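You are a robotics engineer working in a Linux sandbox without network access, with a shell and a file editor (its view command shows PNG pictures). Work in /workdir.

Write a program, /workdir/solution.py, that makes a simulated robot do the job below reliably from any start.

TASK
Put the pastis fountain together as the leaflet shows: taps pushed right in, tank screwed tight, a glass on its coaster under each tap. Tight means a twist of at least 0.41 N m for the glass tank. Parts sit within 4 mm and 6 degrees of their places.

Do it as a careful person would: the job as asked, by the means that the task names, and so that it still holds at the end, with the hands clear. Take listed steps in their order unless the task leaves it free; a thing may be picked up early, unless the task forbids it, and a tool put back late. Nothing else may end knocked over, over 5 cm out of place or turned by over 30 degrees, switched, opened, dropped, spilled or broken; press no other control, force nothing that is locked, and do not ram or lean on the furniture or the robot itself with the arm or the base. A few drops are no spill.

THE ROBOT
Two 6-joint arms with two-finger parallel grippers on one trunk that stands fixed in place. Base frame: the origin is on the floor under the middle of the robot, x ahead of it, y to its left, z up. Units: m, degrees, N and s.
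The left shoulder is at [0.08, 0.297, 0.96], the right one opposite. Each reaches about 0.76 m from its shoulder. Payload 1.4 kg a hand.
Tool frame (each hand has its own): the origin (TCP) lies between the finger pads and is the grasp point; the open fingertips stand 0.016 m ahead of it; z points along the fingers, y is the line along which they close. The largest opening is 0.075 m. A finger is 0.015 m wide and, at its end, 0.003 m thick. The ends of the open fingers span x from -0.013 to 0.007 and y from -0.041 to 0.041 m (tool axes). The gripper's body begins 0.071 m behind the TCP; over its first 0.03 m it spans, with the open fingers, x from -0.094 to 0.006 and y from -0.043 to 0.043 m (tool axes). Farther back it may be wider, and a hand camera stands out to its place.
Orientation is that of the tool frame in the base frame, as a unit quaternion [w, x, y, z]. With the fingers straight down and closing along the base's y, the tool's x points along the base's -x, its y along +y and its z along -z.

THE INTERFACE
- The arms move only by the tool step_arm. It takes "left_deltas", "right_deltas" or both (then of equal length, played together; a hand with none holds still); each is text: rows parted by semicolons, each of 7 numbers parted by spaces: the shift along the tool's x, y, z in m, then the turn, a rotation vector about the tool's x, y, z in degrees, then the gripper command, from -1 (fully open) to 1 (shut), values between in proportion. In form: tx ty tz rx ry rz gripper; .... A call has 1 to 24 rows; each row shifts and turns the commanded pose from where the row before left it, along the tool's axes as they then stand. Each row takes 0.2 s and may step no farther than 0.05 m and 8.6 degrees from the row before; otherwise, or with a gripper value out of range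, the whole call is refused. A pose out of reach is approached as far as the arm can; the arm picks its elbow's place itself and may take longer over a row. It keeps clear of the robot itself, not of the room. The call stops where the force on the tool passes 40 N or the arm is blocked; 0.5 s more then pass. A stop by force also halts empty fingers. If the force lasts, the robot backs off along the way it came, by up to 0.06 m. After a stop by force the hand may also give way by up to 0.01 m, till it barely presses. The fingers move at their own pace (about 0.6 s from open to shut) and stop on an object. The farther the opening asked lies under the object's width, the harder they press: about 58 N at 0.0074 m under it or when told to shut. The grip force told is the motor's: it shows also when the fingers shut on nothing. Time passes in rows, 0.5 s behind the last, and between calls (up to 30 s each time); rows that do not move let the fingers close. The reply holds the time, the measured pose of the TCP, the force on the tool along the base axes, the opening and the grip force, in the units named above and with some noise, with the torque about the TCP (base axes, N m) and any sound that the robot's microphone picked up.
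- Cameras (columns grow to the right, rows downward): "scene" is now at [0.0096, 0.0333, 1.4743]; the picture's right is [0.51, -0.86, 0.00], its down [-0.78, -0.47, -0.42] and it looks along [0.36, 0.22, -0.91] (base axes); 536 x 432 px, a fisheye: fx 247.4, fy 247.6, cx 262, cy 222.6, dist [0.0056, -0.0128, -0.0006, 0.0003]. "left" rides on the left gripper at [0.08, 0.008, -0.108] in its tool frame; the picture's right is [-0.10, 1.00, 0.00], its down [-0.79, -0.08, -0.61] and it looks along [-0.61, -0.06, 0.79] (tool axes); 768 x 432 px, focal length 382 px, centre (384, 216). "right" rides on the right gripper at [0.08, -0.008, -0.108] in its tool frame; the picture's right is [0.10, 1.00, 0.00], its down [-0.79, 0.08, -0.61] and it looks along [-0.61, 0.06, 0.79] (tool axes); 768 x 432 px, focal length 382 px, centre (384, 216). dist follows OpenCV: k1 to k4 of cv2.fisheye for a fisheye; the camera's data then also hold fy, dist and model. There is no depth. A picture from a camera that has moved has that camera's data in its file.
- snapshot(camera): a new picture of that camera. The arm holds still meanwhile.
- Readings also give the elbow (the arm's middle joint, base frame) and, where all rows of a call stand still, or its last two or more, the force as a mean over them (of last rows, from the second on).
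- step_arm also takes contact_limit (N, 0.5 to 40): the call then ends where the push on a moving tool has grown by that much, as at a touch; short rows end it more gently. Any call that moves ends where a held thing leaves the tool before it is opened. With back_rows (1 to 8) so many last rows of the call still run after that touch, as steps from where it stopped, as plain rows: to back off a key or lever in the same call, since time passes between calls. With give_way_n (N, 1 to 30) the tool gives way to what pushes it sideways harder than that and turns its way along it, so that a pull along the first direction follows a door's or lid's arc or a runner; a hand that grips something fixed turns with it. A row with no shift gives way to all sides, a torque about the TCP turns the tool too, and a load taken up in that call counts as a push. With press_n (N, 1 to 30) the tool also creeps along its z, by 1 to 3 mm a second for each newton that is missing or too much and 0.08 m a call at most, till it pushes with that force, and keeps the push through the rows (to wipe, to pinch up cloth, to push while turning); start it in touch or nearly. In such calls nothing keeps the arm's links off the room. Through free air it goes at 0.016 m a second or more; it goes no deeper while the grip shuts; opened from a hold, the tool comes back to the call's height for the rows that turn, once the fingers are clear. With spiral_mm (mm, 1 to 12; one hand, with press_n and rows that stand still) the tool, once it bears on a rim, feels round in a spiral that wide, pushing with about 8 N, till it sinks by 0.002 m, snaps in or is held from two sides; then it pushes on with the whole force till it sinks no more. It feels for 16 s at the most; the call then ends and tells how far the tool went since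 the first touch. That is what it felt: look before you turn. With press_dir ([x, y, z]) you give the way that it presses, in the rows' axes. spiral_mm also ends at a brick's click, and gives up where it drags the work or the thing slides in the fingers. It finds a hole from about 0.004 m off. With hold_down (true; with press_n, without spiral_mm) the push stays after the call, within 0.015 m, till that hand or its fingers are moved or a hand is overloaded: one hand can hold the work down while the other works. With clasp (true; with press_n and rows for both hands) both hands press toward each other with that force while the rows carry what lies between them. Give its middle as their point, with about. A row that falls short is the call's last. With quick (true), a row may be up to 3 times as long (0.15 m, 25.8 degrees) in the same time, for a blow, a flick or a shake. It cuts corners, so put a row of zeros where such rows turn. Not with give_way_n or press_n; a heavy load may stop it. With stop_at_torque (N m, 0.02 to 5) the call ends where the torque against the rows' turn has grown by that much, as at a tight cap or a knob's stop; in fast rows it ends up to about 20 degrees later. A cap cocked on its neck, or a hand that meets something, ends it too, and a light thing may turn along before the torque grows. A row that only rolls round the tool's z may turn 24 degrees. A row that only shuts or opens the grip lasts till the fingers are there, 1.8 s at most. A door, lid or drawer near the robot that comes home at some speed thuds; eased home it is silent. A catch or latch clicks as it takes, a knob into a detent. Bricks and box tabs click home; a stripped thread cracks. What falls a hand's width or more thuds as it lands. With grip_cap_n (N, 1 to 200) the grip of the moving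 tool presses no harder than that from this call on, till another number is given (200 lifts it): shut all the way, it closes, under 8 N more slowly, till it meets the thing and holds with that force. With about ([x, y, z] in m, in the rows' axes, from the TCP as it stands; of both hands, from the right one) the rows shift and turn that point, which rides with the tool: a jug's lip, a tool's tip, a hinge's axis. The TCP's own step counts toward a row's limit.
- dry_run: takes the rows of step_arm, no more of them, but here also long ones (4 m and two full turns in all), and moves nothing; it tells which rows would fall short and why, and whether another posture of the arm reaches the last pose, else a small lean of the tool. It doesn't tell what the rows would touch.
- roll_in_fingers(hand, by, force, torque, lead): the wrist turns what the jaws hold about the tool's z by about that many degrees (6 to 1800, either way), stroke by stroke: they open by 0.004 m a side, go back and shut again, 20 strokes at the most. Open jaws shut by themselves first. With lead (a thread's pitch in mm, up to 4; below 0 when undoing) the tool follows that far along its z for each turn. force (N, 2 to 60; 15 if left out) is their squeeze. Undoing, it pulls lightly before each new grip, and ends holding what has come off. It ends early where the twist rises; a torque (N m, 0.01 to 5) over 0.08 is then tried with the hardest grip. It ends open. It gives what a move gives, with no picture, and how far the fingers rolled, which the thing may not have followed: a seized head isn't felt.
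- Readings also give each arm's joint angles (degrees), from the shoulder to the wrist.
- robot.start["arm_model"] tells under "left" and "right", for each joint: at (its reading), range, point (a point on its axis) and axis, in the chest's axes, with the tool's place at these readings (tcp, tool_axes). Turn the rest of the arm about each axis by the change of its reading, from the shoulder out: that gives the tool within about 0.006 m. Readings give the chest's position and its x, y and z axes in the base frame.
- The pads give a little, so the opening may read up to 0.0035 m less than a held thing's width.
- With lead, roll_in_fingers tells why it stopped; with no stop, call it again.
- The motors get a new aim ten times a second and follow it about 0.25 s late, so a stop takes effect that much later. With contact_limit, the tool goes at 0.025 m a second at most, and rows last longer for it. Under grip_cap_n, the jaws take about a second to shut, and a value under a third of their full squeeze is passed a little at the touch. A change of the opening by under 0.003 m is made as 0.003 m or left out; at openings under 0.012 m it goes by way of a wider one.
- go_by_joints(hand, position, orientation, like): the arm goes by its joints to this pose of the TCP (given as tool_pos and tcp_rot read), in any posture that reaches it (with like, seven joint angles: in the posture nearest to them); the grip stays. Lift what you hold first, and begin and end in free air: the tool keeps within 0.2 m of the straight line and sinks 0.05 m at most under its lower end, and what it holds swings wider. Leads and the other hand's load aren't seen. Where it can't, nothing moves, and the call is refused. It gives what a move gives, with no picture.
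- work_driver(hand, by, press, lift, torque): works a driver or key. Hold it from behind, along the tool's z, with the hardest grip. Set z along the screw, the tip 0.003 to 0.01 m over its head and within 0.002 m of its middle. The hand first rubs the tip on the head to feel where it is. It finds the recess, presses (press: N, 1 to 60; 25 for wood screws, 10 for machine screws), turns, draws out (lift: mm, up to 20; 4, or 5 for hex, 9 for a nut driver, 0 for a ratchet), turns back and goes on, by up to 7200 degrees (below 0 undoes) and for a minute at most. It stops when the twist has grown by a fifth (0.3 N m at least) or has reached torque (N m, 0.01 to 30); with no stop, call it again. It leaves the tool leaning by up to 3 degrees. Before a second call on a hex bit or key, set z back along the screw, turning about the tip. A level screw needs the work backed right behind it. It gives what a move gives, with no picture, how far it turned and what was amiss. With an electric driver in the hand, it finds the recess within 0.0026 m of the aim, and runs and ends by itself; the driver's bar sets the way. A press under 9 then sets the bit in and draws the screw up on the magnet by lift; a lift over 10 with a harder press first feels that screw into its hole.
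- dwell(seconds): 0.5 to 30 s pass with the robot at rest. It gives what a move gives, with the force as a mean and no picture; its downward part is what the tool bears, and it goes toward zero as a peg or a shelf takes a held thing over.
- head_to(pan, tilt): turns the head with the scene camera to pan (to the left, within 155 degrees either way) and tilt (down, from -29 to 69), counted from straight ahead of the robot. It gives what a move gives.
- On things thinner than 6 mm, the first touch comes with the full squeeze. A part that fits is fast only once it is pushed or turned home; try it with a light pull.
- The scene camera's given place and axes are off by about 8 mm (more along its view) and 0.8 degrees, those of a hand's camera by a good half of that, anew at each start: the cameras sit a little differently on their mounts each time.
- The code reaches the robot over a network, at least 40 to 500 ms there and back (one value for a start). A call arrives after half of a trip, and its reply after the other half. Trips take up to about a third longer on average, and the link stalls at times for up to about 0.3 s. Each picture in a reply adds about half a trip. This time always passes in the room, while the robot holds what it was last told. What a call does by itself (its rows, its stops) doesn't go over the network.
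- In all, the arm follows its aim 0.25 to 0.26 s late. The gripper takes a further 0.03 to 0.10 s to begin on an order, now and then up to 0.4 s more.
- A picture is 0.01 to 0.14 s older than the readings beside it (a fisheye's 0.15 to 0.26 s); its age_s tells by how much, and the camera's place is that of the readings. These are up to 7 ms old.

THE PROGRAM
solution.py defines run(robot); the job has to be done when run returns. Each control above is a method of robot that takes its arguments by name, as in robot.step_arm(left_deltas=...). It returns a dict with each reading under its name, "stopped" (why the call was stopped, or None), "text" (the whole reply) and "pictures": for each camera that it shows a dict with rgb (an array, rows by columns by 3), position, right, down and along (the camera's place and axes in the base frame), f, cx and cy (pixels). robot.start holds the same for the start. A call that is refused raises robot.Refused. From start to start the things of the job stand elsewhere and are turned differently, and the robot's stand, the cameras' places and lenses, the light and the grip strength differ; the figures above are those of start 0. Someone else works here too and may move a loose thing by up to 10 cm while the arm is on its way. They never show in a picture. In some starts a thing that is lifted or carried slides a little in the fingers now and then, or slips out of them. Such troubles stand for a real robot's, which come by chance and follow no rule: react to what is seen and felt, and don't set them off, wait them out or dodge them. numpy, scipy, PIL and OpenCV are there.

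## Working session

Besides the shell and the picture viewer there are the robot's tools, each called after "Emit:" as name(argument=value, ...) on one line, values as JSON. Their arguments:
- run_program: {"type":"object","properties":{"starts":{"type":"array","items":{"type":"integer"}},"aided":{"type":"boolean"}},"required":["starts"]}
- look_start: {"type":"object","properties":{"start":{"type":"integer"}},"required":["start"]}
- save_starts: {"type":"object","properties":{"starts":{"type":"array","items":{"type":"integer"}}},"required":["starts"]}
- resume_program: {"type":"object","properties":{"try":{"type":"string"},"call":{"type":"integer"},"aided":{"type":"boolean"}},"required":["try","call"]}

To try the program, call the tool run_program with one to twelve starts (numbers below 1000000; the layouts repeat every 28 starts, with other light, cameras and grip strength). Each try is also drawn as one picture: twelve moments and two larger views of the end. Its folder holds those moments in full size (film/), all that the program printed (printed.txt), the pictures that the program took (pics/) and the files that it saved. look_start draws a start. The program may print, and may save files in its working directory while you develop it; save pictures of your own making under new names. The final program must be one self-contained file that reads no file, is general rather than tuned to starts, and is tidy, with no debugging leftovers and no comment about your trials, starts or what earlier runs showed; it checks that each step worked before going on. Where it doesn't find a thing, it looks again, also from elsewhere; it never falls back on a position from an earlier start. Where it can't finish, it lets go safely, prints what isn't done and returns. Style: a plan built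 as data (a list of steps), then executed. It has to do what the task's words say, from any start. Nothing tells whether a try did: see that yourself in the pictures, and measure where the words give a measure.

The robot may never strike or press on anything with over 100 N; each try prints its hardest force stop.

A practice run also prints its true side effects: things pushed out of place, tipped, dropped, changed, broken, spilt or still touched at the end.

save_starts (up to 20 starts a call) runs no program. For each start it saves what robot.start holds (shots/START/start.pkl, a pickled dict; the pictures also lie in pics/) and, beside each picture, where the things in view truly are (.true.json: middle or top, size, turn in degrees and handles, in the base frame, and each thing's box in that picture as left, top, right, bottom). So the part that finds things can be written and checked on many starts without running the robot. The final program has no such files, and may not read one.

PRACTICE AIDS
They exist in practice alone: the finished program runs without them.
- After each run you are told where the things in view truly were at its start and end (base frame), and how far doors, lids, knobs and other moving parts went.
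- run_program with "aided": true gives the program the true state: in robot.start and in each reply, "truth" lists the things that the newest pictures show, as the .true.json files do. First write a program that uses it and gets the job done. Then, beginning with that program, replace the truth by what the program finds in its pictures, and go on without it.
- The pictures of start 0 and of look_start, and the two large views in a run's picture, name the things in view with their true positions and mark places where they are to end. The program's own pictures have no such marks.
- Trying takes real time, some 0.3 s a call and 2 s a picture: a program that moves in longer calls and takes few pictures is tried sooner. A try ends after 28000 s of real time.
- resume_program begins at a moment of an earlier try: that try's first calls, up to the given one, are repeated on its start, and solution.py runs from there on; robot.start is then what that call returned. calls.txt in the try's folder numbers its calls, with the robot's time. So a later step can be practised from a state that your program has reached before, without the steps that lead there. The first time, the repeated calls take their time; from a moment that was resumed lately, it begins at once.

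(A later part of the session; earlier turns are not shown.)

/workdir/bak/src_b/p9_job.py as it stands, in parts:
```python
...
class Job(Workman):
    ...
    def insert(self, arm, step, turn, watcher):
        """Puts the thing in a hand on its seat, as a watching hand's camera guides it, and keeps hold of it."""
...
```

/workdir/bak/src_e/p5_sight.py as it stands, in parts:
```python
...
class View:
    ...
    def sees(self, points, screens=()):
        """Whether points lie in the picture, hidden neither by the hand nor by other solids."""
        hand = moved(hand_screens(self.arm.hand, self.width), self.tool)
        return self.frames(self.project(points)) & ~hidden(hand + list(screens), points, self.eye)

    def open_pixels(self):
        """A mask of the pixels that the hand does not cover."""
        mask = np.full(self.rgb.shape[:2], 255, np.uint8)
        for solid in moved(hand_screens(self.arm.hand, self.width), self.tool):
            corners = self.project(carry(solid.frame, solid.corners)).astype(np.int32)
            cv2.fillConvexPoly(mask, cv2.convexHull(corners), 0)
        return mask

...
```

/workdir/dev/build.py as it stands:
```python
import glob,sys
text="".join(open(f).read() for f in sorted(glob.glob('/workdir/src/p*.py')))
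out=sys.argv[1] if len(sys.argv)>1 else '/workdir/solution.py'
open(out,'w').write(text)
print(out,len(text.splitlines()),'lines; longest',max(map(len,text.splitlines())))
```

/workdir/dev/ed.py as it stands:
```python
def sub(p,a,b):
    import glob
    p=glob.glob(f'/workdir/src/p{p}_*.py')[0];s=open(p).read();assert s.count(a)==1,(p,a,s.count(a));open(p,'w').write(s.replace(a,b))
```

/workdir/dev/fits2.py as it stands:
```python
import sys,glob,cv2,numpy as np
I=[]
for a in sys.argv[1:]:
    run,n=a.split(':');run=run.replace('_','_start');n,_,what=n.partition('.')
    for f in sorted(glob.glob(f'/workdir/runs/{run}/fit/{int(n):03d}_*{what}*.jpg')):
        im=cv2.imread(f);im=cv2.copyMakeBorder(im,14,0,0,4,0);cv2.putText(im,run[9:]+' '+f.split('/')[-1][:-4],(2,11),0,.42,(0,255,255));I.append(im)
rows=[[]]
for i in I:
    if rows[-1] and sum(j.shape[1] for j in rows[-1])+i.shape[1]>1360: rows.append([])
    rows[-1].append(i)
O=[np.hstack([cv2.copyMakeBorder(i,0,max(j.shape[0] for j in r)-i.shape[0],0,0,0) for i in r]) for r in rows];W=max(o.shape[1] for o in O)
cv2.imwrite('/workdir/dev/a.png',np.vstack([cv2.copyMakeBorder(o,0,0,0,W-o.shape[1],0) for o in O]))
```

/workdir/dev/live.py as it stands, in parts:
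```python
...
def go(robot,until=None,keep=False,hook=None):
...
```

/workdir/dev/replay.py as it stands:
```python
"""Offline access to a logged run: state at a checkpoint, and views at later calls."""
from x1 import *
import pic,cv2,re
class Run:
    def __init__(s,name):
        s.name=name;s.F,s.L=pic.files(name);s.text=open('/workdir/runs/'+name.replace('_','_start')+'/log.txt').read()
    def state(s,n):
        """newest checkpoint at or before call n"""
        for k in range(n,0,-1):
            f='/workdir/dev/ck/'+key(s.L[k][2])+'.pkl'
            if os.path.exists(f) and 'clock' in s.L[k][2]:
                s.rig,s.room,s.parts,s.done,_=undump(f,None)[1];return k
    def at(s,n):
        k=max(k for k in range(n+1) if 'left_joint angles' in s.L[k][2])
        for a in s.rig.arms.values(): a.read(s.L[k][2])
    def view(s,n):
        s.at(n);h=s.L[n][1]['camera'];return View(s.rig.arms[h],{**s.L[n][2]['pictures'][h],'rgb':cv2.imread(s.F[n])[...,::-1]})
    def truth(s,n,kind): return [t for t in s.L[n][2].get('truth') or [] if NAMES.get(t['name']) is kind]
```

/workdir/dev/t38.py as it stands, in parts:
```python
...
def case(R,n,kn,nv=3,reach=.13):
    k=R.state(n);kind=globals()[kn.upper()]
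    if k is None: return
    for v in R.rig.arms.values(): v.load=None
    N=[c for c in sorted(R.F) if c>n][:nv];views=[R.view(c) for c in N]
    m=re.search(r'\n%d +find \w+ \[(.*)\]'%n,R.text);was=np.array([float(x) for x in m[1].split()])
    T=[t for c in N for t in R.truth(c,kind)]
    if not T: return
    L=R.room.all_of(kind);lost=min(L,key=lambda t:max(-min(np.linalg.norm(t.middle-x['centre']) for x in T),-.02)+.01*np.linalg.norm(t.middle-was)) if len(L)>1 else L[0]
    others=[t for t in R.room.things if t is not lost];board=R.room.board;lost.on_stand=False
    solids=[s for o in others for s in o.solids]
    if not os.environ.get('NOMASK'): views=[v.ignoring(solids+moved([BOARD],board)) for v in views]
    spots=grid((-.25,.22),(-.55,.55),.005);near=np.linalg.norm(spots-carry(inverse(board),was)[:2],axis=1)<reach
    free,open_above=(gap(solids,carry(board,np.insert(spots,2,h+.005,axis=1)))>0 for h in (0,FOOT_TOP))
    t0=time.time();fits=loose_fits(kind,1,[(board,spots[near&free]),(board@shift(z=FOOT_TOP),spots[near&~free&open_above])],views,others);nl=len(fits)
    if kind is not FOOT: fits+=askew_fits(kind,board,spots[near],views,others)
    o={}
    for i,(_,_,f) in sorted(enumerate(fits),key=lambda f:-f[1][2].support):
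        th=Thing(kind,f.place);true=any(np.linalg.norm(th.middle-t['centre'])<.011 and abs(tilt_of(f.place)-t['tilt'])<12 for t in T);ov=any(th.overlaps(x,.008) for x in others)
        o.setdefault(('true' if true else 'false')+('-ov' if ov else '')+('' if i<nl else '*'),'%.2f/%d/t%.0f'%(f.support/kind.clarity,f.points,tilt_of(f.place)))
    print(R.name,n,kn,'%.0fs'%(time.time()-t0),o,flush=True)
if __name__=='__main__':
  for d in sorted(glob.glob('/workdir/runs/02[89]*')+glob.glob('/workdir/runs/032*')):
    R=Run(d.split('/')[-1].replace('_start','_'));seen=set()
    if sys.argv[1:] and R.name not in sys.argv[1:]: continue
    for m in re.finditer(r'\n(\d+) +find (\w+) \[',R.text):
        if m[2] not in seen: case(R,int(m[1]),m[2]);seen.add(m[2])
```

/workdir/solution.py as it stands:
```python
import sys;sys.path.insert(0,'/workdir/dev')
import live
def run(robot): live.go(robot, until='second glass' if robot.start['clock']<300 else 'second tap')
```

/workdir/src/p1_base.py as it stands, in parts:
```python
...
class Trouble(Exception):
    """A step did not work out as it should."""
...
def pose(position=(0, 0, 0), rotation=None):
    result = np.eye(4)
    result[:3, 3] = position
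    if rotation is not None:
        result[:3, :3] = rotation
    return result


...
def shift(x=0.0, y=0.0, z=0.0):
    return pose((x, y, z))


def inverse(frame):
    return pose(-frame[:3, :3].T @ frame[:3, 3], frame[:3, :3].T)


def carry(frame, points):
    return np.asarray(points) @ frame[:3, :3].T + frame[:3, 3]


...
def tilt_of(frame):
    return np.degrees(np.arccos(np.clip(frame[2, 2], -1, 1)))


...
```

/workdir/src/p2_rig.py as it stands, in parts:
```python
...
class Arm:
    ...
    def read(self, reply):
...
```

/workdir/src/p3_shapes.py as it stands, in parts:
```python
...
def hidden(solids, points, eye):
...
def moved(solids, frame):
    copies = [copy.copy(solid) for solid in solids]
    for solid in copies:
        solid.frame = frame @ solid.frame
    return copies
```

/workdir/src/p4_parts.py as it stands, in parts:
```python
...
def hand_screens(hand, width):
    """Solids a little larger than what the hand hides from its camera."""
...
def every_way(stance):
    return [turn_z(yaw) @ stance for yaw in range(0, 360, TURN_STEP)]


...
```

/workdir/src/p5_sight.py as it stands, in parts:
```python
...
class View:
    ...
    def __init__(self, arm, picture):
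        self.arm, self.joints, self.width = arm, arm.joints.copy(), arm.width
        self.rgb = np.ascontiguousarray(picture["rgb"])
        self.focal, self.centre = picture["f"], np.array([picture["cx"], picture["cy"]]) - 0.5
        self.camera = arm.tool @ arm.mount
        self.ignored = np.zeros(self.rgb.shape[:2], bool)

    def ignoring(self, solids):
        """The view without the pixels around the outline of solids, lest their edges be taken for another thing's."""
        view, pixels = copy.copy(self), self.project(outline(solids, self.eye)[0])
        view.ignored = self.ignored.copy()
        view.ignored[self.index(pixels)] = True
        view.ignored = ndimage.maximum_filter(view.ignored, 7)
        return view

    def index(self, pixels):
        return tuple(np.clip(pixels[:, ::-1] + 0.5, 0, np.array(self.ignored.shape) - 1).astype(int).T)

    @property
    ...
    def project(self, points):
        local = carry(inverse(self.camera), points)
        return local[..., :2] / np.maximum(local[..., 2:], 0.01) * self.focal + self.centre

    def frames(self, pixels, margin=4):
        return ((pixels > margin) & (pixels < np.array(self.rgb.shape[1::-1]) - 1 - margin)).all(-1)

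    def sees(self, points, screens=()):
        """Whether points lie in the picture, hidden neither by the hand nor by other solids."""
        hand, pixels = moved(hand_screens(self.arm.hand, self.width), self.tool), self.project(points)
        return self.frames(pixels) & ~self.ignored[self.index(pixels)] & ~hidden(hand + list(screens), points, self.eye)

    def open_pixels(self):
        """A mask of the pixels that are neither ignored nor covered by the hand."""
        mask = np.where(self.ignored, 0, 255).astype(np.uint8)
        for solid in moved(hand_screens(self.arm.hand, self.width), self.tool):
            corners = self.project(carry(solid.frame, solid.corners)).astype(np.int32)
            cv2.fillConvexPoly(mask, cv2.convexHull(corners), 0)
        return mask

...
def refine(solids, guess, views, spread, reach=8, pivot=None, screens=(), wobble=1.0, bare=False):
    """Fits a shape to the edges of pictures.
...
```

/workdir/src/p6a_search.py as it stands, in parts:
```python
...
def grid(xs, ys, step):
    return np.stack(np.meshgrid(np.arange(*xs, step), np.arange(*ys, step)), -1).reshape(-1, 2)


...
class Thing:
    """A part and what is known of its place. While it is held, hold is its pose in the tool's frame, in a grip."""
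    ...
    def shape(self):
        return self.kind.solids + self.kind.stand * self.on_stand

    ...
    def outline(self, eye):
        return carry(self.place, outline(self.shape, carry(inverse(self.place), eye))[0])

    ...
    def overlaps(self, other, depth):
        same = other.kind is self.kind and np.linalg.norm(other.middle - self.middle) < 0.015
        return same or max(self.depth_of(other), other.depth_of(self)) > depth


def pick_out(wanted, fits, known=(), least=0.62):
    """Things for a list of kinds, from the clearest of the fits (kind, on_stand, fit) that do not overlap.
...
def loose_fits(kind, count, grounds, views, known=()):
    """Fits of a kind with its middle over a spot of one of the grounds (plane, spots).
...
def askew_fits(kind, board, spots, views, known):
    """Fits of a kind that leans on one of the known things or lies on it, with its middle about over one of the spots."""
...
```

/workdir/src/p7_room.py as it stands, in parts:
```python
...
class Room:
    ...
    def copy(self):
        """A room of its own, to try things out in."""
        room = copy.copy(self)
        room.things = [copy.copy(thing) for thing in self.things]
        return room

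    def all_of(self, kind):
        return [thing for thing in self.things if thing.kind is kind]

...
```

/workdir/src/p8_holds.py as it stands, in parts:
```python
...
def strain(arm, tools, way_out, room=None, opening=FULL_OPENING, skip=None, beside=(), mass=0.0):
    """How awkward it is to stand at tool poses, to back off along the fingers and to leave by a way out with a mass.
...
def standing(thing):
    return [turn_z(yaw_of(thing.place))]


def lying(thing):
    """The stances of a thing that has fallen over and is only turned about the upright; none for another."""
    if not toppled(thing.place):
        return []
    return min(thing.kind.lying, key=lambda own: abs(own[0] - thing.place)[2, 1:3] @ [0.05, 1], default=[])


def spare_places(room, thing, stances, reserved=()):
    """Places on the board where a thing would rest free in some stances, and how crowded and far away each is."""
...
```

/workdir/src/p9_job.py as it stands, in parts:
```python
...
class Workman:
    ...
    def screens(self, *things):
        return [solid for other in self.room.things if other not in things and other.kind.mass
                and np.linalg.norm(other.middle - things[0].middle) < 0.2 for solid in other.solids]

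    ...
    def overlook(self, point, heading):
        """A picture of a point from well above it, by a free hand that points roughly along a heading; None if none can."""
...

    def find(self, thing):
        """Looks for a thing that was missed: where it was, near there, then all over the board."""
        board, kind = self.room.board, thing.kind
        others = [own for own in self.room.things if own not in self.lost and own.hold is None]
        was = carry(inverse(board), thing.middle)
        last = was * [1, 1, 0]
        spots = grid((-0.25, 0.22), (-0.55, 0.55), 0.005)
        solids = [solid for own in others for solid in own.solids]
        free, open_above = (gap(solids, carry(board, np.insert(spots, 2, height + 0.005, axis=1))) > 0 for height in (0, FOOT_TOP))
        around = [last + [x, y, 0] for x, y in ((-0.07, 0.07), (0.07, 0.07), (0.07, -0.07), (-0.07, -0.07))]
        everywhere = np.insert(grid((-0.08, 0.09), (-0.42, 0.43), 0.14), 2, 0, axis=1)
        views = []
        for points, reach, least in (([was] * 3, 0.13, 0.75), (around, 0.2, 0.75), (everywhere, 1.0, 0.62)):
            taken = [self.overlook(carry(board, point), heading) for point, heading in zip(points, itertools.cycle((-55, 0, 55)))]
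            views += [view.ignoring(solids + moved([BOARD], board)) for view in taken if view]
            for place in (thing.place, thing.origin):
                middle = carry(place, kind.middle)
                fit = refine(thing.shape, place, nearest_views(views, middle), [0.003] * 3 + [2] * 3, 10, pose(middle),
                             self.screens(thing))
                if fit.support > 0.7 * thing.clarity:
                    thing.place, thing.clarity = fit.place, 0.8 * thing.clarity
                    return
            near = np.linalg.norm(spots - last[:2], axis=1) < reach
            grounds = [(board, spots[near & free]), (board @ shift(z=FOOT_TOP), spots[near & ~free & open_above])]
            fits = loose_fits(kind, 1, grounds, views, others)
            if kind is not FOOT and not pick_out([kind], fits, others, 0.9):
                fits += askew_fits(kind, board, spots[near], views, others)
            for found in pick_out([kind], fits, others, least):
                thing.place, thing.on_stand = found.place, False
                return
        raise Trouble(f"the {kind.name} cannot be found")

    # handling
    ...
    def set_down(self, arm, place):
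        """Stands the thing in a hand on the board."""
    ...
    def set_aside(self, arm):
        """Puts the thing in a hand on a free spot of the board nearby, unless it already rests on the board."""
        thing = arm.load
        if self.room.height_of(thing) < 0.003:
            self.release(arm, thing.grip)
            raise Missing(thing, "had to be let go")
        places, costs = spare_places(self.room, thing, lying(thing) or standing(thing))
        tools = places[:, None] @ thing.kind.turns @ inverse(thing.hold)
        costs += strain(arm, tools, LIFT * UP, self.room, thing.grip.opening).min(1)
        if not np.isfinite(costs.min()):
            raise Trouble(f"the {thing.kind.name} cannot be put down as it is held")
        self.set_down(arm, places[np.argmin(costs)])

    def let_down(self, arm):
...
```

```bash
cd /workdir; cp -r src bak/src_f; cat > dev/e1.py <<'EOF'
from ed import sub
sub(5,'''        self.ignored = np.zeros(self.rgb.shape[:2], bool)

    def ignoring(self, solids):
        """The view without the pixels around the outline of solids, lest their edges be taken for another thing's."""
        view, pixels = copy.copy(self), self.project(outline(solids, self.eye)[0])
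        view.ignored = self.ignored.copy()
        view.ignored[self.index(pixels)] = True
        view.ignored = ndimage.maximum_filter(view.ignored, 7)
        return view

    def index(self, pixels):
        return tuple(np.clip(pixels[:, ::-1] + 0.5, 0, np.array(self.ignored.shape) - 1).astype(int).T)
''','')
sub(5,'''        hand, pixels = moved(hand_screens(self.arm.hand, self.width), self.tool), self.project(points)
        return self.frames(pixels) & ~self.ignored[self.index(pixels)] & ~hidden(hand + list(screens), points, self.eye)
''','''        hand = moved(hand_screens(self.arm.hand, self.width), self.tool)
        return self.frames(self.project(points)) & ~hidden(hand + list(screens), points, self.eye)
''')
sub(5,'''        """A mask of the pixels that are neither ignored nor covered by the hand."""
        mask = np.where(self.ignored, 0, 255).astype(np.uint8)
''','''        """A mask of the pixels that the hand does not cover."""
        mask = np.full(self.rgb.shape[:2], 255, np.uint8)
''')
sub(9,'''            views += [view.ignoring(solids + moved([BOARD], board)) for view in taken if view]
''','''            views += [view for view in taken if view]
''')
EOF
cd dev; python3 e1.py; diff ../bak/src_e/p5_sight.py ../src/p5_sight.py
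cat > t40.py <<'EOF'
"""hold-out verification of finds"""
from replay import *
import glob
def case(R,n,kn,nv=3,reach=.13):
    k=R.state(n);kind=globals()[kn.upper()]
    if k is None: return
    for v in R.rig.arms.values(): v.load=None
    N=[c for c in sorted(R.F) if c>n][:nv];views=[R.view(c) for c in N]
    m=re.search(r'\n%d +find \w+ \[(.*)\]'%n,R.text);was=np.array([float(x) for x in m[1].split()])
    T=[t for c in N for t in R.truth(c,kind)]
    if not T or len(views)<3: return
    L=R.room.all_of(kind);lost=min(L,key=lambda t:max(-min(np.linalg.norm(t.middle-x['centre']) for x in T),-.02)+.01*np.linalg.norm(t.middle-was)) if len(L)>1 else L[0]
    others=[t for t in R.room.things if t is not lost];board=R.room.board;lost.on_stand=False
    solids=[s for o in others for s in o.solids]
    spots=grid((-.25,.22),(-.55,.55),.005);near=np.linalg.norm(spots-carry(inverse(board),was)[:2],axis=1)<reach
    free,open_above=(gap(solids,carry(board,np.insert(spots,2,h+.005,axis=1)))>0 for h in (0,FOOT_TOP))
    use=[views[0],views[2]]
    t0=time.time();fits=loose_fits(kind,1,[(board,spots[near&free]),(board@shift(z=FOOT_TOP),spots[near&~free&open_above])],use,others);nl=len(fits)
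    if kind is not FOOT: fits+=askew_fits(kind,board,spots[near],use,others)
    o={}
    for i,(_,_,f) in sorted(enumerate(fits),key=lambda f:-f[1][2].support):
        th=Thing(kind,f.place);true=any(np.linalg.norm(th.middle-t['centre'])<.011 and abs(tilt_of(f.place)-t['tilt'])<12 for t in T);ov=any(th.overlaps(x,.008) for x in others)
        if ov: continue
        L=o.setdefault('true' if true else 'false',[])
        if len(L)<(1 if true else 3):
            scr=[s for x in others if x.kind.mass and np.linalg.norm(x.middle-th.middle)<.2 for s in x.solids]
            g=refine(th.shape,th.place,[views[1]],[.002]*3+[2]*3,8,pose(th.middle),scr)
            L.append('%.2f/%d>%.2f/%d'%(f.support/kind.clarity,f.points,g.support/kind.clarity,g.points))
    print(R.name,n,kn,'%.0fs'%(time.time()-t0),o,flush=True)
if __name__=='__main__':
  for d in sorted(glob.glob('/workdir/runs/02[89]*')+glob.glob('/workdir/runs/032*')):
    R=Run(d.split('/')[-1].replace('_start','_'));seen=set()
    if sys.argv[1:] and R.name not in sys.argv[1:]: continue
    for m in re.finditer(r'\n(\d+) +find (\w+) \[',R.text):
        if m[2] not in seen: case(R,int(m[1]),m[2]);seen.add(m[2])
EOF
time python3 t40.py 2>&1 | tr -d "'"
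```

```text
028_120 488 tank 10s {false: [1.07/154>0.51/119, 0.95/253>0.60/108, 0.90/235>0.65/81]}
028_131 525 lid 5s {true: [1.07/227>0.96/110], false: [0.65/188>0.95/107, 0.54/172>0.74/104, 0.53/174>0.74/104]}
028_131 564 tank 8s {false: [0.54/486>0.12/110, 0.54/490>0.12/110, 0.51/382>0.41/198]}
028_134 150 foot 4s {true: [0.84/657>0.96/577], false: [0.49/499>0.45/501, 0.47/526>0.42/466, 0.27/757>0.21/648]}
028_134 196 glass 6s {true: [0.79/559>0.79/298], false: [0.38/732>0.04/526, 0.30/620>0.12/272, 0.27/665>0.05/446]}
028_134 574 lid 2s {true: [0.99/228>0.99/124], false: [0.47/226>0.15/124, 0.19/233>0.19/135, 0.19/226>0.27/51]}
028_141 575 tank 10s {false: [0.54/245>0.17/181, 0.52/374>0.22/91, 0.50/220>0.00/0]}
028_151 181 foot 3s {true: [0.74/1424>0.80/631], false: [0.28/1395>0.26/763, 0.27/1382>0.80/626]}
028_151 503 tank 7s {false: [0.61/209>0.05/141, 0.40/188>0.11/191, 0.39/199>0.00/108]}
028_151 622 lid 2s {true: [0.84/234>0.76/108], false: [0.33/261>0.59/148, 0.32/218>0.34/115, 0.19/226>0.26/114]}
029_198 154 glass 8s {true: [0.93/591>1.14/293], false: [0.85/604>0.97/203, 0.83/558>0.41/302, 0.79/567>0.15/334]}
029_205 571 lid 3s {true: [1.27/230>1.23/105], false: [0.51/91>0.10/40, 0.49/183>0.18/154, 0.41/208>0.06/148]}
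029_211 356 tank 4s {true: [0.98/636>0.95/318], false: [0.29/844>0.18/443, 0.23/576>0.16/283, 0.23/795>0.01/440]}
029_212 194 glass 3s {true: [1.02/638>1.34/389], false: [0.22/627>0.01/27, 0.21/621>0.19/148, 0.21/577>0.14/54]}
032_210 80 foot 3s {true: [1.03/1354>1.06/639], false: [0.38/950>0.39/523]}
032_210 230 glass 7s {true: [1.29/670>1.34/303], false: [0.72/527>0.36/343, 0.71/460>0.12/120, 0.67/456>0.13/115]}
032_210 772 block 9s {false: [0.81/115>0.34/10, 0.69/76>0.00/91, 0.67/167>0.02/20]}
032_210 783 tank 9s {false: [0.61/438>0.39/205, 0.56/207>0.18/168, 0.44/247>0.00/0]}
032_213 124 glass 6s {true: [1.17/613>1.51/180], false: [0.74/498>0.10/369, 0.71/550>0.17/260, 0.68/534>0.05/311]}
032_213 204 foot 2s {true: [0.77/686>0.80/615], false: [0.38/660>0.31/690, 0.36/634>0.29/727, 0.34/733>0.26/542]}
032_217 209 block 6s {true: [1.08/376>0.87/97], false: [0.62/106>0.25/120, 0.46/213>0.21/56, 0.43/233>0.13/49]}
032_220 66 coaster 5s {true: [1.07/315>1.02/136], false: [0.76/116>0.00/29, 0.60/243>0.81/169, 0.59/196>0.66/97]}
032_220 215 tap 10s {true: [0.95/308>0.97/147], false: [0.62/301>0.96/148, 0.52/293>0.47/151, 0.50/303>0.34/131]}
real	2m21.477s
user	2m30.825s
sys	0m1.984s
```

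```bash
cd /workdir/dev; cat > e2.py <<'EOF'
from ed import sub
sub(9,'''            for found in pick_out([kind], fits, others, least):
                thing.place, thing.on_stand = found.place, False
                return
        raise Trouble(f"the {kind.name} cannot be found")
''','''            for found in pick_out([kind] * 2, fits, others, least):
                taken = self.overlooks([found.middle] * 2)
                fit = refine(found.shape, found.place, taken, [0.002] * 3 + [2] * 3, 8, pose(found.middle), self.screens(found, thing))
                if fit.support > 0.6 * kind.clarity:
                    thing.place, thing.on_stand = found.place, False
                    return
                views += taken
        raise Trouble(f"the {kind.name} cannot be found")
''')
sub(9,'''            taken = [self.overlook(carry(board, point), heading) for point, heading in zip(points, itertools.cycle((-55, 0, 55)))]
            views += [view for view in taken if view]
''','''            views += self.overlooks(carry(board, np.array(points)), (-55, 0, 55))
''')
sub(9,'''                taken = self.overlooks([found.middle] * 2)
''','''                taken = self.overlooks([found.middle] * 2, (30, -30))
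''')
sub(9,'''    def find(self, thing):
        """Looks for a thing that was missed: where it was, near there, then all over the board."""
''','''    def overlooks(self, points, headings):
        views = [self.overlook(point, heading) for point, heading in zip(points, itertools.cycle(headings))]
        return [view for view in views if view]

    def find(self, thing):
        """Looks for a thing that was missed: where it was, near there, then all over the board.

        What is found at a new place has to show again in fresh pictures.
        """
''')
sub(9,'''        places, costs = spare_places(self.room, thing, lying(thing) or standing(thing))
        tools = places[:, None] @ thing.kind.turns @ inverse(thing.hold)
        costs += strain(arm, tools, LIFT * UP, self.room, thing.grip.opening).min(1)
        if not np.isfinite(costs.min()):
            raise Trouble(f"the {thing.kind.name} cannot be put down as it is held")
        self.set_down(arm, places[np.argmin(costs)])
''','''        for stances in (lying(thing) or standing(thing), every_way(pose(rotation=thing.place[:3, :3]))):
            places, costs = spare_places(self.room, thing, stances)
            tools = places[:, None] @ thing.kind.turns @ inverse(thing.hold)
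            costs += strain(arm, tools, LIFT * UP, self.room, thing.grip.opening).min(1)
            if np.isfinite(costs.min()):
                return self.set_down(arm, places[np.argmin(costs)])
        raise Trouble(f"the {thing.kind.name} cannot be put down as it is held")
''')
EOF
python3 e2.py; cd ..; python3 dev/build.py /tmp/s.py; python3 -m pyflakes /tmp/s.py 2>/dev/null; python3 -c "
import ast;ast.parse(open('/tmp/s.py').read())"; cat dev/mkck.py; python3 dev/lg.py 034_start213 0 400 | cut -c1-170 | head -70
```

```text
/tmp/s.py 2336 lines; longest 135
"""mkck.py RUN call KIND step : checkpoint at a slip"""
from replay import *
name,n,kn,stepname=sys.argv[1],int(sys.argv[2]),sys.argv[3],sys.argv[4]
R=Run(name);k=R.state(n);kind=globals()[kn];R.at(n)
full=undump('/workdir/dev/ck/'+key(R.L[k][2])+'.pkl',None)[1]
m=re.search(r'take \w+ (\w+) grip \d lean \S+ \[(.*)\]',R.text[R.text.index('\n%d STEP'%k):]);hand=m[1];org=np.array([float(x) for x in m[2].split()])
was=np.array([float(x) for x in re.search(r'find \w+ \[(.*)\]',R.text[R.text.index('\n%d STEP'%k):])[1].split()])
t=min(R.room.all_of(kind),key=lambda t:np.linalg.norm(t.middle-org));t.origin=t.place;t.place=displaced(t.place,was-t.middle);t.on_stand=False
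for a in R.rig.arms.values(): a.aim,a.sag=a.told.tool(a.joints),np.zeros(6)
R.rig.arms[hand].opening=0;R.parts[stepname]=t;t.is_lost=True
class Fake(Logged):
    def __init__(s): pass
R.rig.robot=Fake()
dump((n,(R.rig,R.room,R.parts,R.done,full[4])),'/workdir/dev/ck/'+key(R.L[n][2])+'.pkl');print(k,hand,org,was)

122 STEP first glass clock 205 real 194
124 find glass [0.567 0.108 0.834]
127 ?? truth pastis glass [0.57, 0.136, 0.798] -32.0 66
132 find glass 0.09 n867 [1.0 6.1 -5.1] [-0.4 -0.7 0.0] | find glass 0.03 n924 [-3.8 0.5 5.0] [-1.5 0.4 0.0] | find glass 0.11 n990 [-0.7 -0.3 1.6] [0.8 -1.8 -0.4] | find
143 find glass 0.08 n1441 [-2.0 3.4 -3.7] [-1.1 0.9 0.0] | find glass 0.02 n1952 [-2.2 0.6 5.7] [0.8 2.6 -0.0] | find glass 0.18 n686 [1.9 -1.1 0.9] [0.6 5.7 -0.7] | find
146 coaster 0.54 n125 [-3.5 3.9 0.9] [-0.1 -0.6 -0.0]
148 coaster 0.54 n200 [0.5 4.6 0.4] [0.3 0.1 -0.0] | take glass left grip 0 lean 30 [0.511 0.301 0.780] tilt 1
153 glass 0.46 n604 [1.4 -1.2 -0.2] [0 -0.3 0.0]
154 settle 0 [-0.3 1.2 0.1] [-0.1 -0.3 0.2]
155 shut w 53.8 16N
157 held glass 0.50 n585 [0.4 0.3 -0.2] [-0.3 0.4 -0.0]
159 ?? truth pastis glass [0.61, -0.032, 0.767] 5.0 85 | held glass 0.49 n587 [-0.4 0.1 0.3] [0.3 0.1 -0.1] | coaster 0.37 n381 [0.6 1.0 -0.3] [0.0 -0.3 -0.0]
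160 stray [-1.7 -1.1 0.0]
161 held glass 0.51 n592 [0 0.1 0.0] [-0.1 0.0 0.0] | coaster 0.40 n480 [0.3 0.6 0.0] [-1.0 -0.2 -2.9] | out 20.3 aside 3.2 turn 0.7 true [-1.0 3.0 20.0] tilt 1/0
162 stray [-1.4 -0.4 0.0]
163 held glass 0.52 n591 [0.0 0 -0.0] [-0.1 0.1 0.0] | coaster 0.42 n520 [0.4 0.6 -0.0] [-0.4 -0.3 -1.1] | out 16.6 aside 1.9 turn 0.8 true [-1.0 0.0 16.0] tilt 1/0
164 stray [3.7 -1.2 -0.1]
165 held glass 0.53 n591 [0.0 0 -0.0] [0.1 0 -0.0] | coaster 0.39 n515 [-1.1 -0.8 -0.2] [-0.5 -0.2 0.4] | out 14.5 aside 4.9 turn 0.4 true [6.0 0.0 14.0] tilt 0/0
166 stray [-2.7 0.6 0.1]
167 held glass 0.51 n570 [0 0.0 0.0] [0 0.0 0.0] | coaster 0.44 n627 [0.6 -0.3 1.8] [-0.2 -0.3 -0.7] | out 3.8 aside 3.7 turn 0.9 true [-2.0 2.0 3.0] tilt 2/0 | approach 
171 held glass 0.55 n510 [0.0 0.0 -0.0] [0.1 -0.1 -0.1] | coaster 0.43 n638 [-0.5 0.2 -0.8] [-0.1 -0.2 -0.1] | out 0.7 aside 1.7 turn 0.1 true [1.0 1.0 0.0] tilt 1/0
174 check left | coaster 0.46 n531 [0.2 -0.5 0.4] [0 -0.3 -0.1] | glass 0.50 n595 [-0.9 0.1 -0.0] [-0.2 -0.3 0.0] | out 0.7 aside 1.4 turn 0.7 true [1.0 1.0 0.0] tilt 0/0
175 STEP second glass clock 356 real 442 | out 74.6 aside 6.7 turn 178.1  | take glass right grip 0 lean -116 [0.422 0.118 0.806] tilt 178
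179 glass 0.23 n257 [2.6 -3.5 -2.8] [2.5 0.6 -0.0]
182 settle 2 [-0.2 0 0.7] [0 -0.1 0.1]
183 shut w 55.8 17N
185 held glass 0.21 n506 [-3.6 -6.9 -1.4] [-1.0 -0.1 0.2] | TROUBLE Trouble('the glass cannot be put in its place as it is held') fit>fetch>stage>transfer>set_down>turn_f
```

```bash
cd /workdir; cat > solution.py <<'EOF'
import sys;sys.path.insert(0,'/workdir/dev')
import live
def run(robot): live.go(robot, keep=True, until='second glass' if robot.start['clock']>5 else None)
EOF
```

```text
(no output)
```

Emit:
resume_program(try="032_start213", call=122, aided=true)

```text
start 213: the program ran to its end; ended at 1129 s after 1001 calls; force stops 0; side effects: none; picture: runs/036_start213/film.png
truly, at the start (base frame, m): fountain foot middle [0.495, 0.115, 0.811], turned -2.0 degrees; blue coaster middle [0.422, 0.345, 0.749], turned -70.0 degrees; blue coaster middle [0.415, -0.005, 0.749], turned 132.0 degrees; pastis glass middle [0.515, 0.301, 0.779], turned 73.0 degrees; pastis glass middle [0.533, 0.006, 0.779], turned -90.0 degrees; tap block middle [0.395, 0.493, 0.762], turned 175.0 degrees; little tap middle [0.433, -0.097, 0.771], turned -90.0 degrees; little tap middle [0.513, -0.097, 0.771], turned -90.0 degrees; rubber seal middle [0.431, 0.548, 0.754], turned -90.0 degrees; ice sieve middle [0.554, -0.239, 0.763], turned 127.0 degrees; fountain lid middle [0.423, -0.265, 0.759], turned -176.0 degrees; glass tank middle [0.529, 0.441, 0.792], turned 101.0 degrees; yellow parts board middle [0.547, 0.188, 0.749], turned -90.0 degrees
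truly, at the end (base frame, m): fountain foot middle [0.495, 0.115, 0.811], turned -2.0 degrees; blue coaster middle [0.424, 0.117, 0.767], turned -100.0 degrees; blue coaster middle [0.567, 0.114, 0.767], turned 133.0 degrees; pastis glass middle [0.424, 0.115, 0.801], turned 57.0 degrees; pastis glass middle [0.565, 0.116, 0.801], turned 155.0 degrees; tap block middle [0.395, 0.493, 0.762], turned 175.0 degrees; little tap middle [0.433, -0.097, 0.771], turned -90.0 degrees; little tap middle [0.513, -0.097, 0.771], turned -90.0 degrees; rubber seal middle [0.431, 0.548, 0.754], turned -90.0 degrees; ice sieve middle [0.554, -0.239, 0.763], turned 127.0 degrees; fountain lid middle [0.423, -0.267, 0.758], turned -175.0 degrees; yellow parts board middle [0.547, 0.189, 0.749], turned -90.0 degrees; pastis fountain leaflet middle [0.846, 0.078, 0.863], turned -96.0 degrees
done: ['second glass'] ['first glass: the glass does not go into its seat', 'first glass: the glass does not go into its seat', 'first glass: the glass does not go into its seat', 'first glass: the glass does not go into its seat', 'first glass: the glass does not go into its seat'] calls 1123 real 2834 cpu 126 mem 195
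```

```bash
cd /workdir; python3 dev/lg.py 036_start213 0 300 | cut -c1-230 | head -70; grep -n "TROUBLE\|STEP\|take\|find\|found" runs/036_start213/log.txt | grep -v "find glass 0\." | cut -c1-150
```

```text
122 STEP first glass clock 205 real 10
124 find glass [0.567 0.108 0.834]
127 ?? truth pastis glass [0.57, 0.136, 0.798] -32.0 66
132 find glass 0.08 n865 [-0.3 1.0 -0.6] [3.8 1.0 -0.1] | find glass 0.02 n915 [-1.6 -1.8 1.8] [-2.4 0.4 0.1] | find glass 0.11 n987 [-0.6 -0.4 0.9] [1.3 -1.8 -1.0] | find glass 0.12 n941 [-4.9 0.1 0.4] [-0.6 -0.5 0.4] | find glas
137 find glass 0.43 n472 [-1.2 -0.8 -0.1] [-0.3 0.1 -0.0] | found [0.567 0.136 0.801] tilt 66 [0.57, 0.136, 0.798]
139 coaster 0.57 n174 [-0.6 -0.5 -0.7] [0.0 -0.1 -0.0]
143 coaster 0.53 n194 [-1.5 7.7 1.0] [0.3 0.1 -0.0] | out 19.4 aside 15.7 turn 66.1 true [4.0 23.0 -3.0] tilt 66/0 | take glass left grip 0 lean 36 [0.567 0.136 0.801] tilt 66
148 glass 0.53 n560 [1.8 -1.8 -0.9] [-0.5 0 0.1]
150 settle 1 [-1.2 0.6 -0.8] [0.3 0.4 0.1]
151 shut w 55.0 18N
153 held glass 0.49 n575 [-0.1 -0.2 -0.1] [-0.5 0 1.2]
155 coaster 0.53 n316 [0.5 0.5 1.0] [0.2 -0.4 -0.1]
157 held glass 0.47 n594 [0.7 -0.1 0.2] [0.2 -4.4 -0.2]
159 stray [-0.4 -0.8 0.0]
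160 coaster 0.56 n324 [0.3 1.5 -1.3] [0.1 -0.3 0.2] | out 23.0 aside 2.6 turn 0.1 true [-1.0 5.0 23.0] tilt 1/0
161 stray [-0.7 0.1 0.0]
162 coaster 0.52 n353 [0.2 1.0 -0.3] [0.1 -0.3 0.0] | out 18.6 aside 1.3 turn 0.1 true [-1.0 7.0 19.0] tilt 1/0
163 stray [-1.4 1.1 0.0]
164 coaster 0.48 n397 [0 -0.1 0.2] [0.1 -0.3 -0.1] | out 13.3 aside 1.9 turn 0.2 true [-2.0 9.0 14.0] tilt 1/0
165 stray [0.4 -0.7 -0.0]
166 coaster 0.47 n413 [-0.4 -1.2 0.1] [0.2 -0.3 -0.1] | out 10.0 aside 0.9 turn 0.1 true [0.0 8.0 10.0] tilt 1/0
167 stray [3.7 -0.4 -0.1]
168 coaster 0.47 n399 [0 -0.3 -0.1] [0.2 -0.3 -0.0] | out 9.8 aside 3.8 turn 0.6 true [1.0 8.0 9.0] tilt 1/1
169 stray [3.8 -1.6 -0.1]
170 coaster 0.47 n406 [0 -1.2 0.8] [0.1 -0.4 -0.0] | out 9.8 aside 3.8 turn 1.1 true [1.0 8.0 10.0] tilt 1/0
171 stray [0.9 0.0 -0.0]
172 coaster 0.45 n424 [-0.7 -0.3 -0.1] [0.1 -0.3 -0.1] | out 9.8 aside 1.7 turn 1.9 true [-2.0 9.0 10.0] tilt 0/0
173 stray [0.9 2.1 -0.0]
174 coaster 0.44 n428 [0.1 1.2 -0.9] [0.0 -0.2 0.1] | out 9.8 aside 1.1 turn 1.7 true [-2.0 9.0 10.0] tilt 0/0 | approach 8 [-7.0 0 0.2]
178 coaster 0.44 n428 [0.4 -0.2 0.7] [0.1 -0.3 0.0] | out 9.7 aside 1.1 turn 1.8 true [-2.0 9.0 10.0] tilt 0/0
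180 coaster 0.55 n305 [0.5 1.8 -0.1] [0.1 -0.3 0.1]
181 stray [-0.5 0.3 0.0]
182 coaster 0.53 n336 [0.2 0.2 -0.3] [0.1 -0.3 0.1] | out 22.2 aside 0.7 turn 0.0 true [-3.0 8.0 22.0] tilt 2/0
183 stray [0.3 -1.2 -0.0]
184 coaster 0.52 n339 [-0.4 -0.7 -0.2] [0.2 -0.3 -0.1] | out 19.1 aside 0.8 turn 0.3 true [-1.0 7.0 19.0] tilt 1/0
185 stray [-0.9 -0.1 0.0]
186 coaster 0.49 n388 [-0.1 -0.3 0.2] [0.2 -0.3 -0.1] | out 14.2 aside 0.8 turn 0.2 true [-3.0 8.0 14.0] tilt 2/0
187 stray [0.0 -0.1 -0.0]
188 coaster 0.48 n402 [0.0 -0.1 0.1] [0.1 -0.4 0.0] | out 11.4 aside 0.0 turn 0.0 true [-2.0 8.0 12.0] tilt 2/0
189 stray [3.6 -0.3 -0.1]
190 coaster 0.47 n403 [0.2 0.6 -0.1] [0.1 -0.3 0.1] | out 9.8 aside 3.6 turn 0.8 true [1.0 7.0 10.0] tilt 1/0
191 stray [3.8 -1.2 -0.1]
192 coaster 0.46 n409 [0.1 -0.2 0.8] [0.1 -0.4 0.0] | out 9.8 aside 3.8 turn 1.4 true [1.0 7.0 10.0] tilt 1/0
193 stray [1.2 -1.3 -0.0]
194 coaster 0.45 n423 [-0.4 -0.9 -0.1] [0.1 -0.4 -0.2] | out 9.8 aside 1.6 turn 1.6 true [-2.0 8.0 10.0] tilt 0/0
195 stray [0.7 -0.5 -0.0]
196 coaster 0.45 n423 [-0.7 -0.3 -1.1] [0.2 -0.2 -0.1] | out 9.8 aside 1.5 turn 1.6 true [-2.0 8.0 10.0] tilt 0/0 | approach 8 RIM
198 coaster 0.54 n285 [0.1 -0.3 0.4] [0.2 -0.3 -0.0]
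199 stray [-0.3 0.9 0.0]
200 coaster 0.52 n333 [0.2 0.2 0.0] [0.1 -0.3 0.1] | out 22.1 aside 0.7 turn 0.3 true [-2.0 8.0 22.0] tilt 2/0
201 stray [-1.1 0.8 0.0]
202 coaster 0.51 n347 [0.0 0.1 -0.2] [0.1 -0.2 -0.1] | out 19.1 aside 1.3 turn 0.2 true [-3.0 8.0 19.0] tilt 2/0
203 stray [-0.8 0.6 0.0]
204 coaster 0.49 n381 [0 0 0.1] [0.2 -0.3 -0.0] | out 14.4 aside 1.0 turn 0.2 true [-3.0 8.0 15.0] tilt 2/0
205 stray [2.4 -1.4 -0.1]
206 coaster 0.50 n373 [0.1 -0.8 -0.1] [0.1 -0.3 0.0] | out 13.2 aside 2.3 turn 0.4 true [0.0 7.0 13.0] tilt 1/0
207 stray [2.5 -0.3 -0.1]
208 coaster 0.48 n402 [-0.3 0.4 -0.3] [0.1 -0.2 0.1] | out 9.8 aside 3.0 turn 0.5 true [0.0 7.0 10.0] tilt 1/0
209 stray [3.7 -1.5 -0.1]
210 coaster 0.47 n406 [0.4 -0.6 1.4] [0.1 -0.4 -0.0] | out 9.8 aside 3.4 turn 1.1 true [0.0 7.0 10.0] tilt 1/0
211 stray [2.0 -0.3 -0.0]
212 coaster 0.45 n420 [-0.1 0.2 0.0] [0.1 -0.4 0.0] | out 9.8 aside 2.2 turn 1.9 true [-1.0 8.0 10.0] tilt 0/0
213 stray [1.8 -0.3 -0.0]
214 coaster 0.45 n422 [-0.3 0.2 -1.2] [0.1 -0.3 -0.0] | out 9.8 aside 2.2 turn 1.9 true [-1.0 8.0 10.0] tilt 0/0 | approach 8 RIM
216 coaster 0.53 n333 [0.5 1.2 0.4] [0.1 -0.3 0.1]
218 held glass 0.50 n591 [-0.2 0.0 0.1] [0.1 1.0 -0.0]
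220 stray [-1.1 -0.5 0.0]
221 coaster 0.51 n365 [0.3 0.2 -0.1] [0.1 -0.4 0.1] | out 20.5 aside 3.1 turn 0.3 true [-4.0 8.0 21.0] tilt 1/0
222 stray [-1.7 -1.3 0.0]
1:122 STEP first glass clock 205 real 10
2:124   find glass [0.567 0.108 0.834]
50:137   found [0.567 0.136 0.801] tilt 66 [0.57, 0.136, 0.798]
55:143   take glass left grip 0 lean 36 [0.567 0.136 0.801] tilt 66
267:314 TROUBLE Trouble('the glass does not go into its seat') fit>run>tries
268:314 STEP first glass clock 422 real 651
478:483 TROUBLE Trouble('the glass does not go into its seat') fit>run>tries
479:483 STEP first glass clock 564 real 1237
691:659 TROUBLE Trouble('the glass does not go into its seat') fit>run>tries
692:659 STEP first glass clock 711 real 1802
900:833 TROUBLE Trouble('the glass does not go into its seat') fit>run>tries
901:833 STEP first glass clock 858 real 2169
1114:1003 TROUBLE Trouble('the glass does not go into its seat') fit>run>tries
1115:1003 STEP first glass clock 997 real 2536
1208:1060 STEP second glass clock 1054 real 2662
1209:1060   take glass left grip 0 lean 30 [0.511 0.301 0.780] tilt 1
```

```bash
cd /workdir; ls runs/036_start213/fit | sed -n 1,40p | tr '\n' ' '; python3 dev/fits2.py 036_213:153.held 036_213:155.coaster 036_213:157.held 036_213:160.coaster 036_213:166.coaster 036_213:174.coaster; sed -n 1185,1210p runs/036_start213/log.txt | cut -c1-160
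```

```text
1001_refit_coaster.jpg 1005_held_glass.jpg 1005_refit_coaster.jpg 1007_held_glass.jpg 1007_refit_coaster.jpg 1009_held_glass.jpg 1009_refit_coaster.jpg 1011_held_glass.jpg 1011_refit_coaster.jpg 1013_held_glass.jpg 1013_refit_coaster.jpg 1015_held_glass.jpg 1015_refit_coaster.jpg 1019_held_glass.jpg 1019_refit_coaster.jpg 1021_held_glass.jpg 1021_refit_coaster.jpg 1023_held_glass.jpg 1023_refit_coaster.jpg 1025_held_glass.jpg 1025_refit_coaster.jpg 1027_held_glass.jpg 1027_refit_coaster.jpg 1029_held_glass.jpg 1029_refit_coaster.jpg 1031_held_glass.jpg 1031_refit_coaster.jpg 1036_held_glass.jpg 1036_refit_coaster.jpg 1038_held_glass.jpg 1038_refit_coaster.jpg 1040_held_glass.jpg 1040_refit_coaster.jpg 1042_held_glass.jpg 1042_refit_coaster.jpg 1044_held_glass.jpg 1044_refit_coaster.jpg 1046_held_glass.jpg 1046_refit_coaster.jpg 1048_held_glass.jpg 1046    refit coaster 0.64 n293 [-0.4 0.5 -1.1] [-0.1 -0.2 0.3] sd [0.3 0.0 0.1 0.1 0.1 0.3]
1046    offset out 15.5 aside 2.3 turn 0.7 true [0.0 6.0 16.0] tilt 0/0
1047    stray [1.3 -1.2 -0.0]
1048    held glass 0.54 n423 [0.1 0.1 -0.0] [-0.0 0.0 -0.1] sd [0.1 0.2 0.2 1.3 0.1 0.7]
1048    refit coaster 0.53 n355 [-0.0 0.0 -0.8] [0.3 -0.7 -2.6] sd [0.2 0.0 0.1 0.1 0.1 0.3]
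1048    offset out 7.8 aside 1.9 turn 0.8 true [-1.0 5.0 9.0] tilt 0/0
1049    stray [-0.3 0.3 0.0]
1050    held glass 0.56 n424 [-0.2 -0.2 0.0] [0.1 -0.1 0.2] sd [0.1 0.2 0.2 1.3 0.1 0.7]
1050    refit coaster 0.53 n349 [-0.7 -1.8 0.2] [0.3 -0.6 -1.0] sd [0.2 0.0 0.1 0.1 0.1 0.4]
1050    offset out 8.5 aside 3.2 turn 0.8 true [-1.0 5.0 10.0] tilt 1/0
1051    stray [1.8 0.1 -0.0]
1052    held glass 0.54 n425 [-0.2 -0.2 0.0] [0.0 -0.0 0.2] sd [0.1 0.2 0.2 1.3 0.1 0.7]
1052    refit coaster 0.53 n356 [0.5 0.0 0.4] [0.2 -0.6 0.4] sd [0.2 0.0 0.1 0.1 0.1 0.4]
1052    offset out 7.3 aside 1.3 turn 0.9 true [0.0 2.0 8.0] tilt 1/0
1052   approach 7 [-3.7 1.0 0.1]
1056    held glass 0.56 n395 [-0.0 -0.1 0.0] [-0.0 0.0 0.0] sd [0.1 0.2 0.2 1.3 0.1 0.7]
1056    refit coaster 0.44 n456 [-0.1 0.9 0.4] [-0.1 -0.2 1.9] sd [0.2 0.0 0.1 0.1 0.1 0.2]
1056    offset out -0.1 aside 2.1 turn 0.9 true [-2.0 2.0 0.0] tilt 0/0
1059   check left
1059    refit coaster 0.53 n303 [0.5 1.5 -0.2] [0.1 -0.1 0.5] sd [0.4 0.1 0.1 0.1 0.2 0.4]
1059    refit glass 0.56 n368 [0.8 0.4 -0.7] [-0.1 0.1 0.0] sd [0.2 0.4 0.1 0.1 0.1 2.0]
1059    offset out -0.8 aside 2.0 turn 0.5 true [-2.0 2.0 0.0] tilt 0/0
CHECKPOINT first glass call 1060
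1060 STEP second glass clock 1054 real 2662
1060   take glass left grip 0 lean 30 [0.511 0.301 0.780] tilt 1
1063    refit glass 0.48 n604 [2.1 0.7 0.9] [0.0 -0.3 0.0] sd [0.2 0.1 0.2 0.1 0.1 2.0]
```

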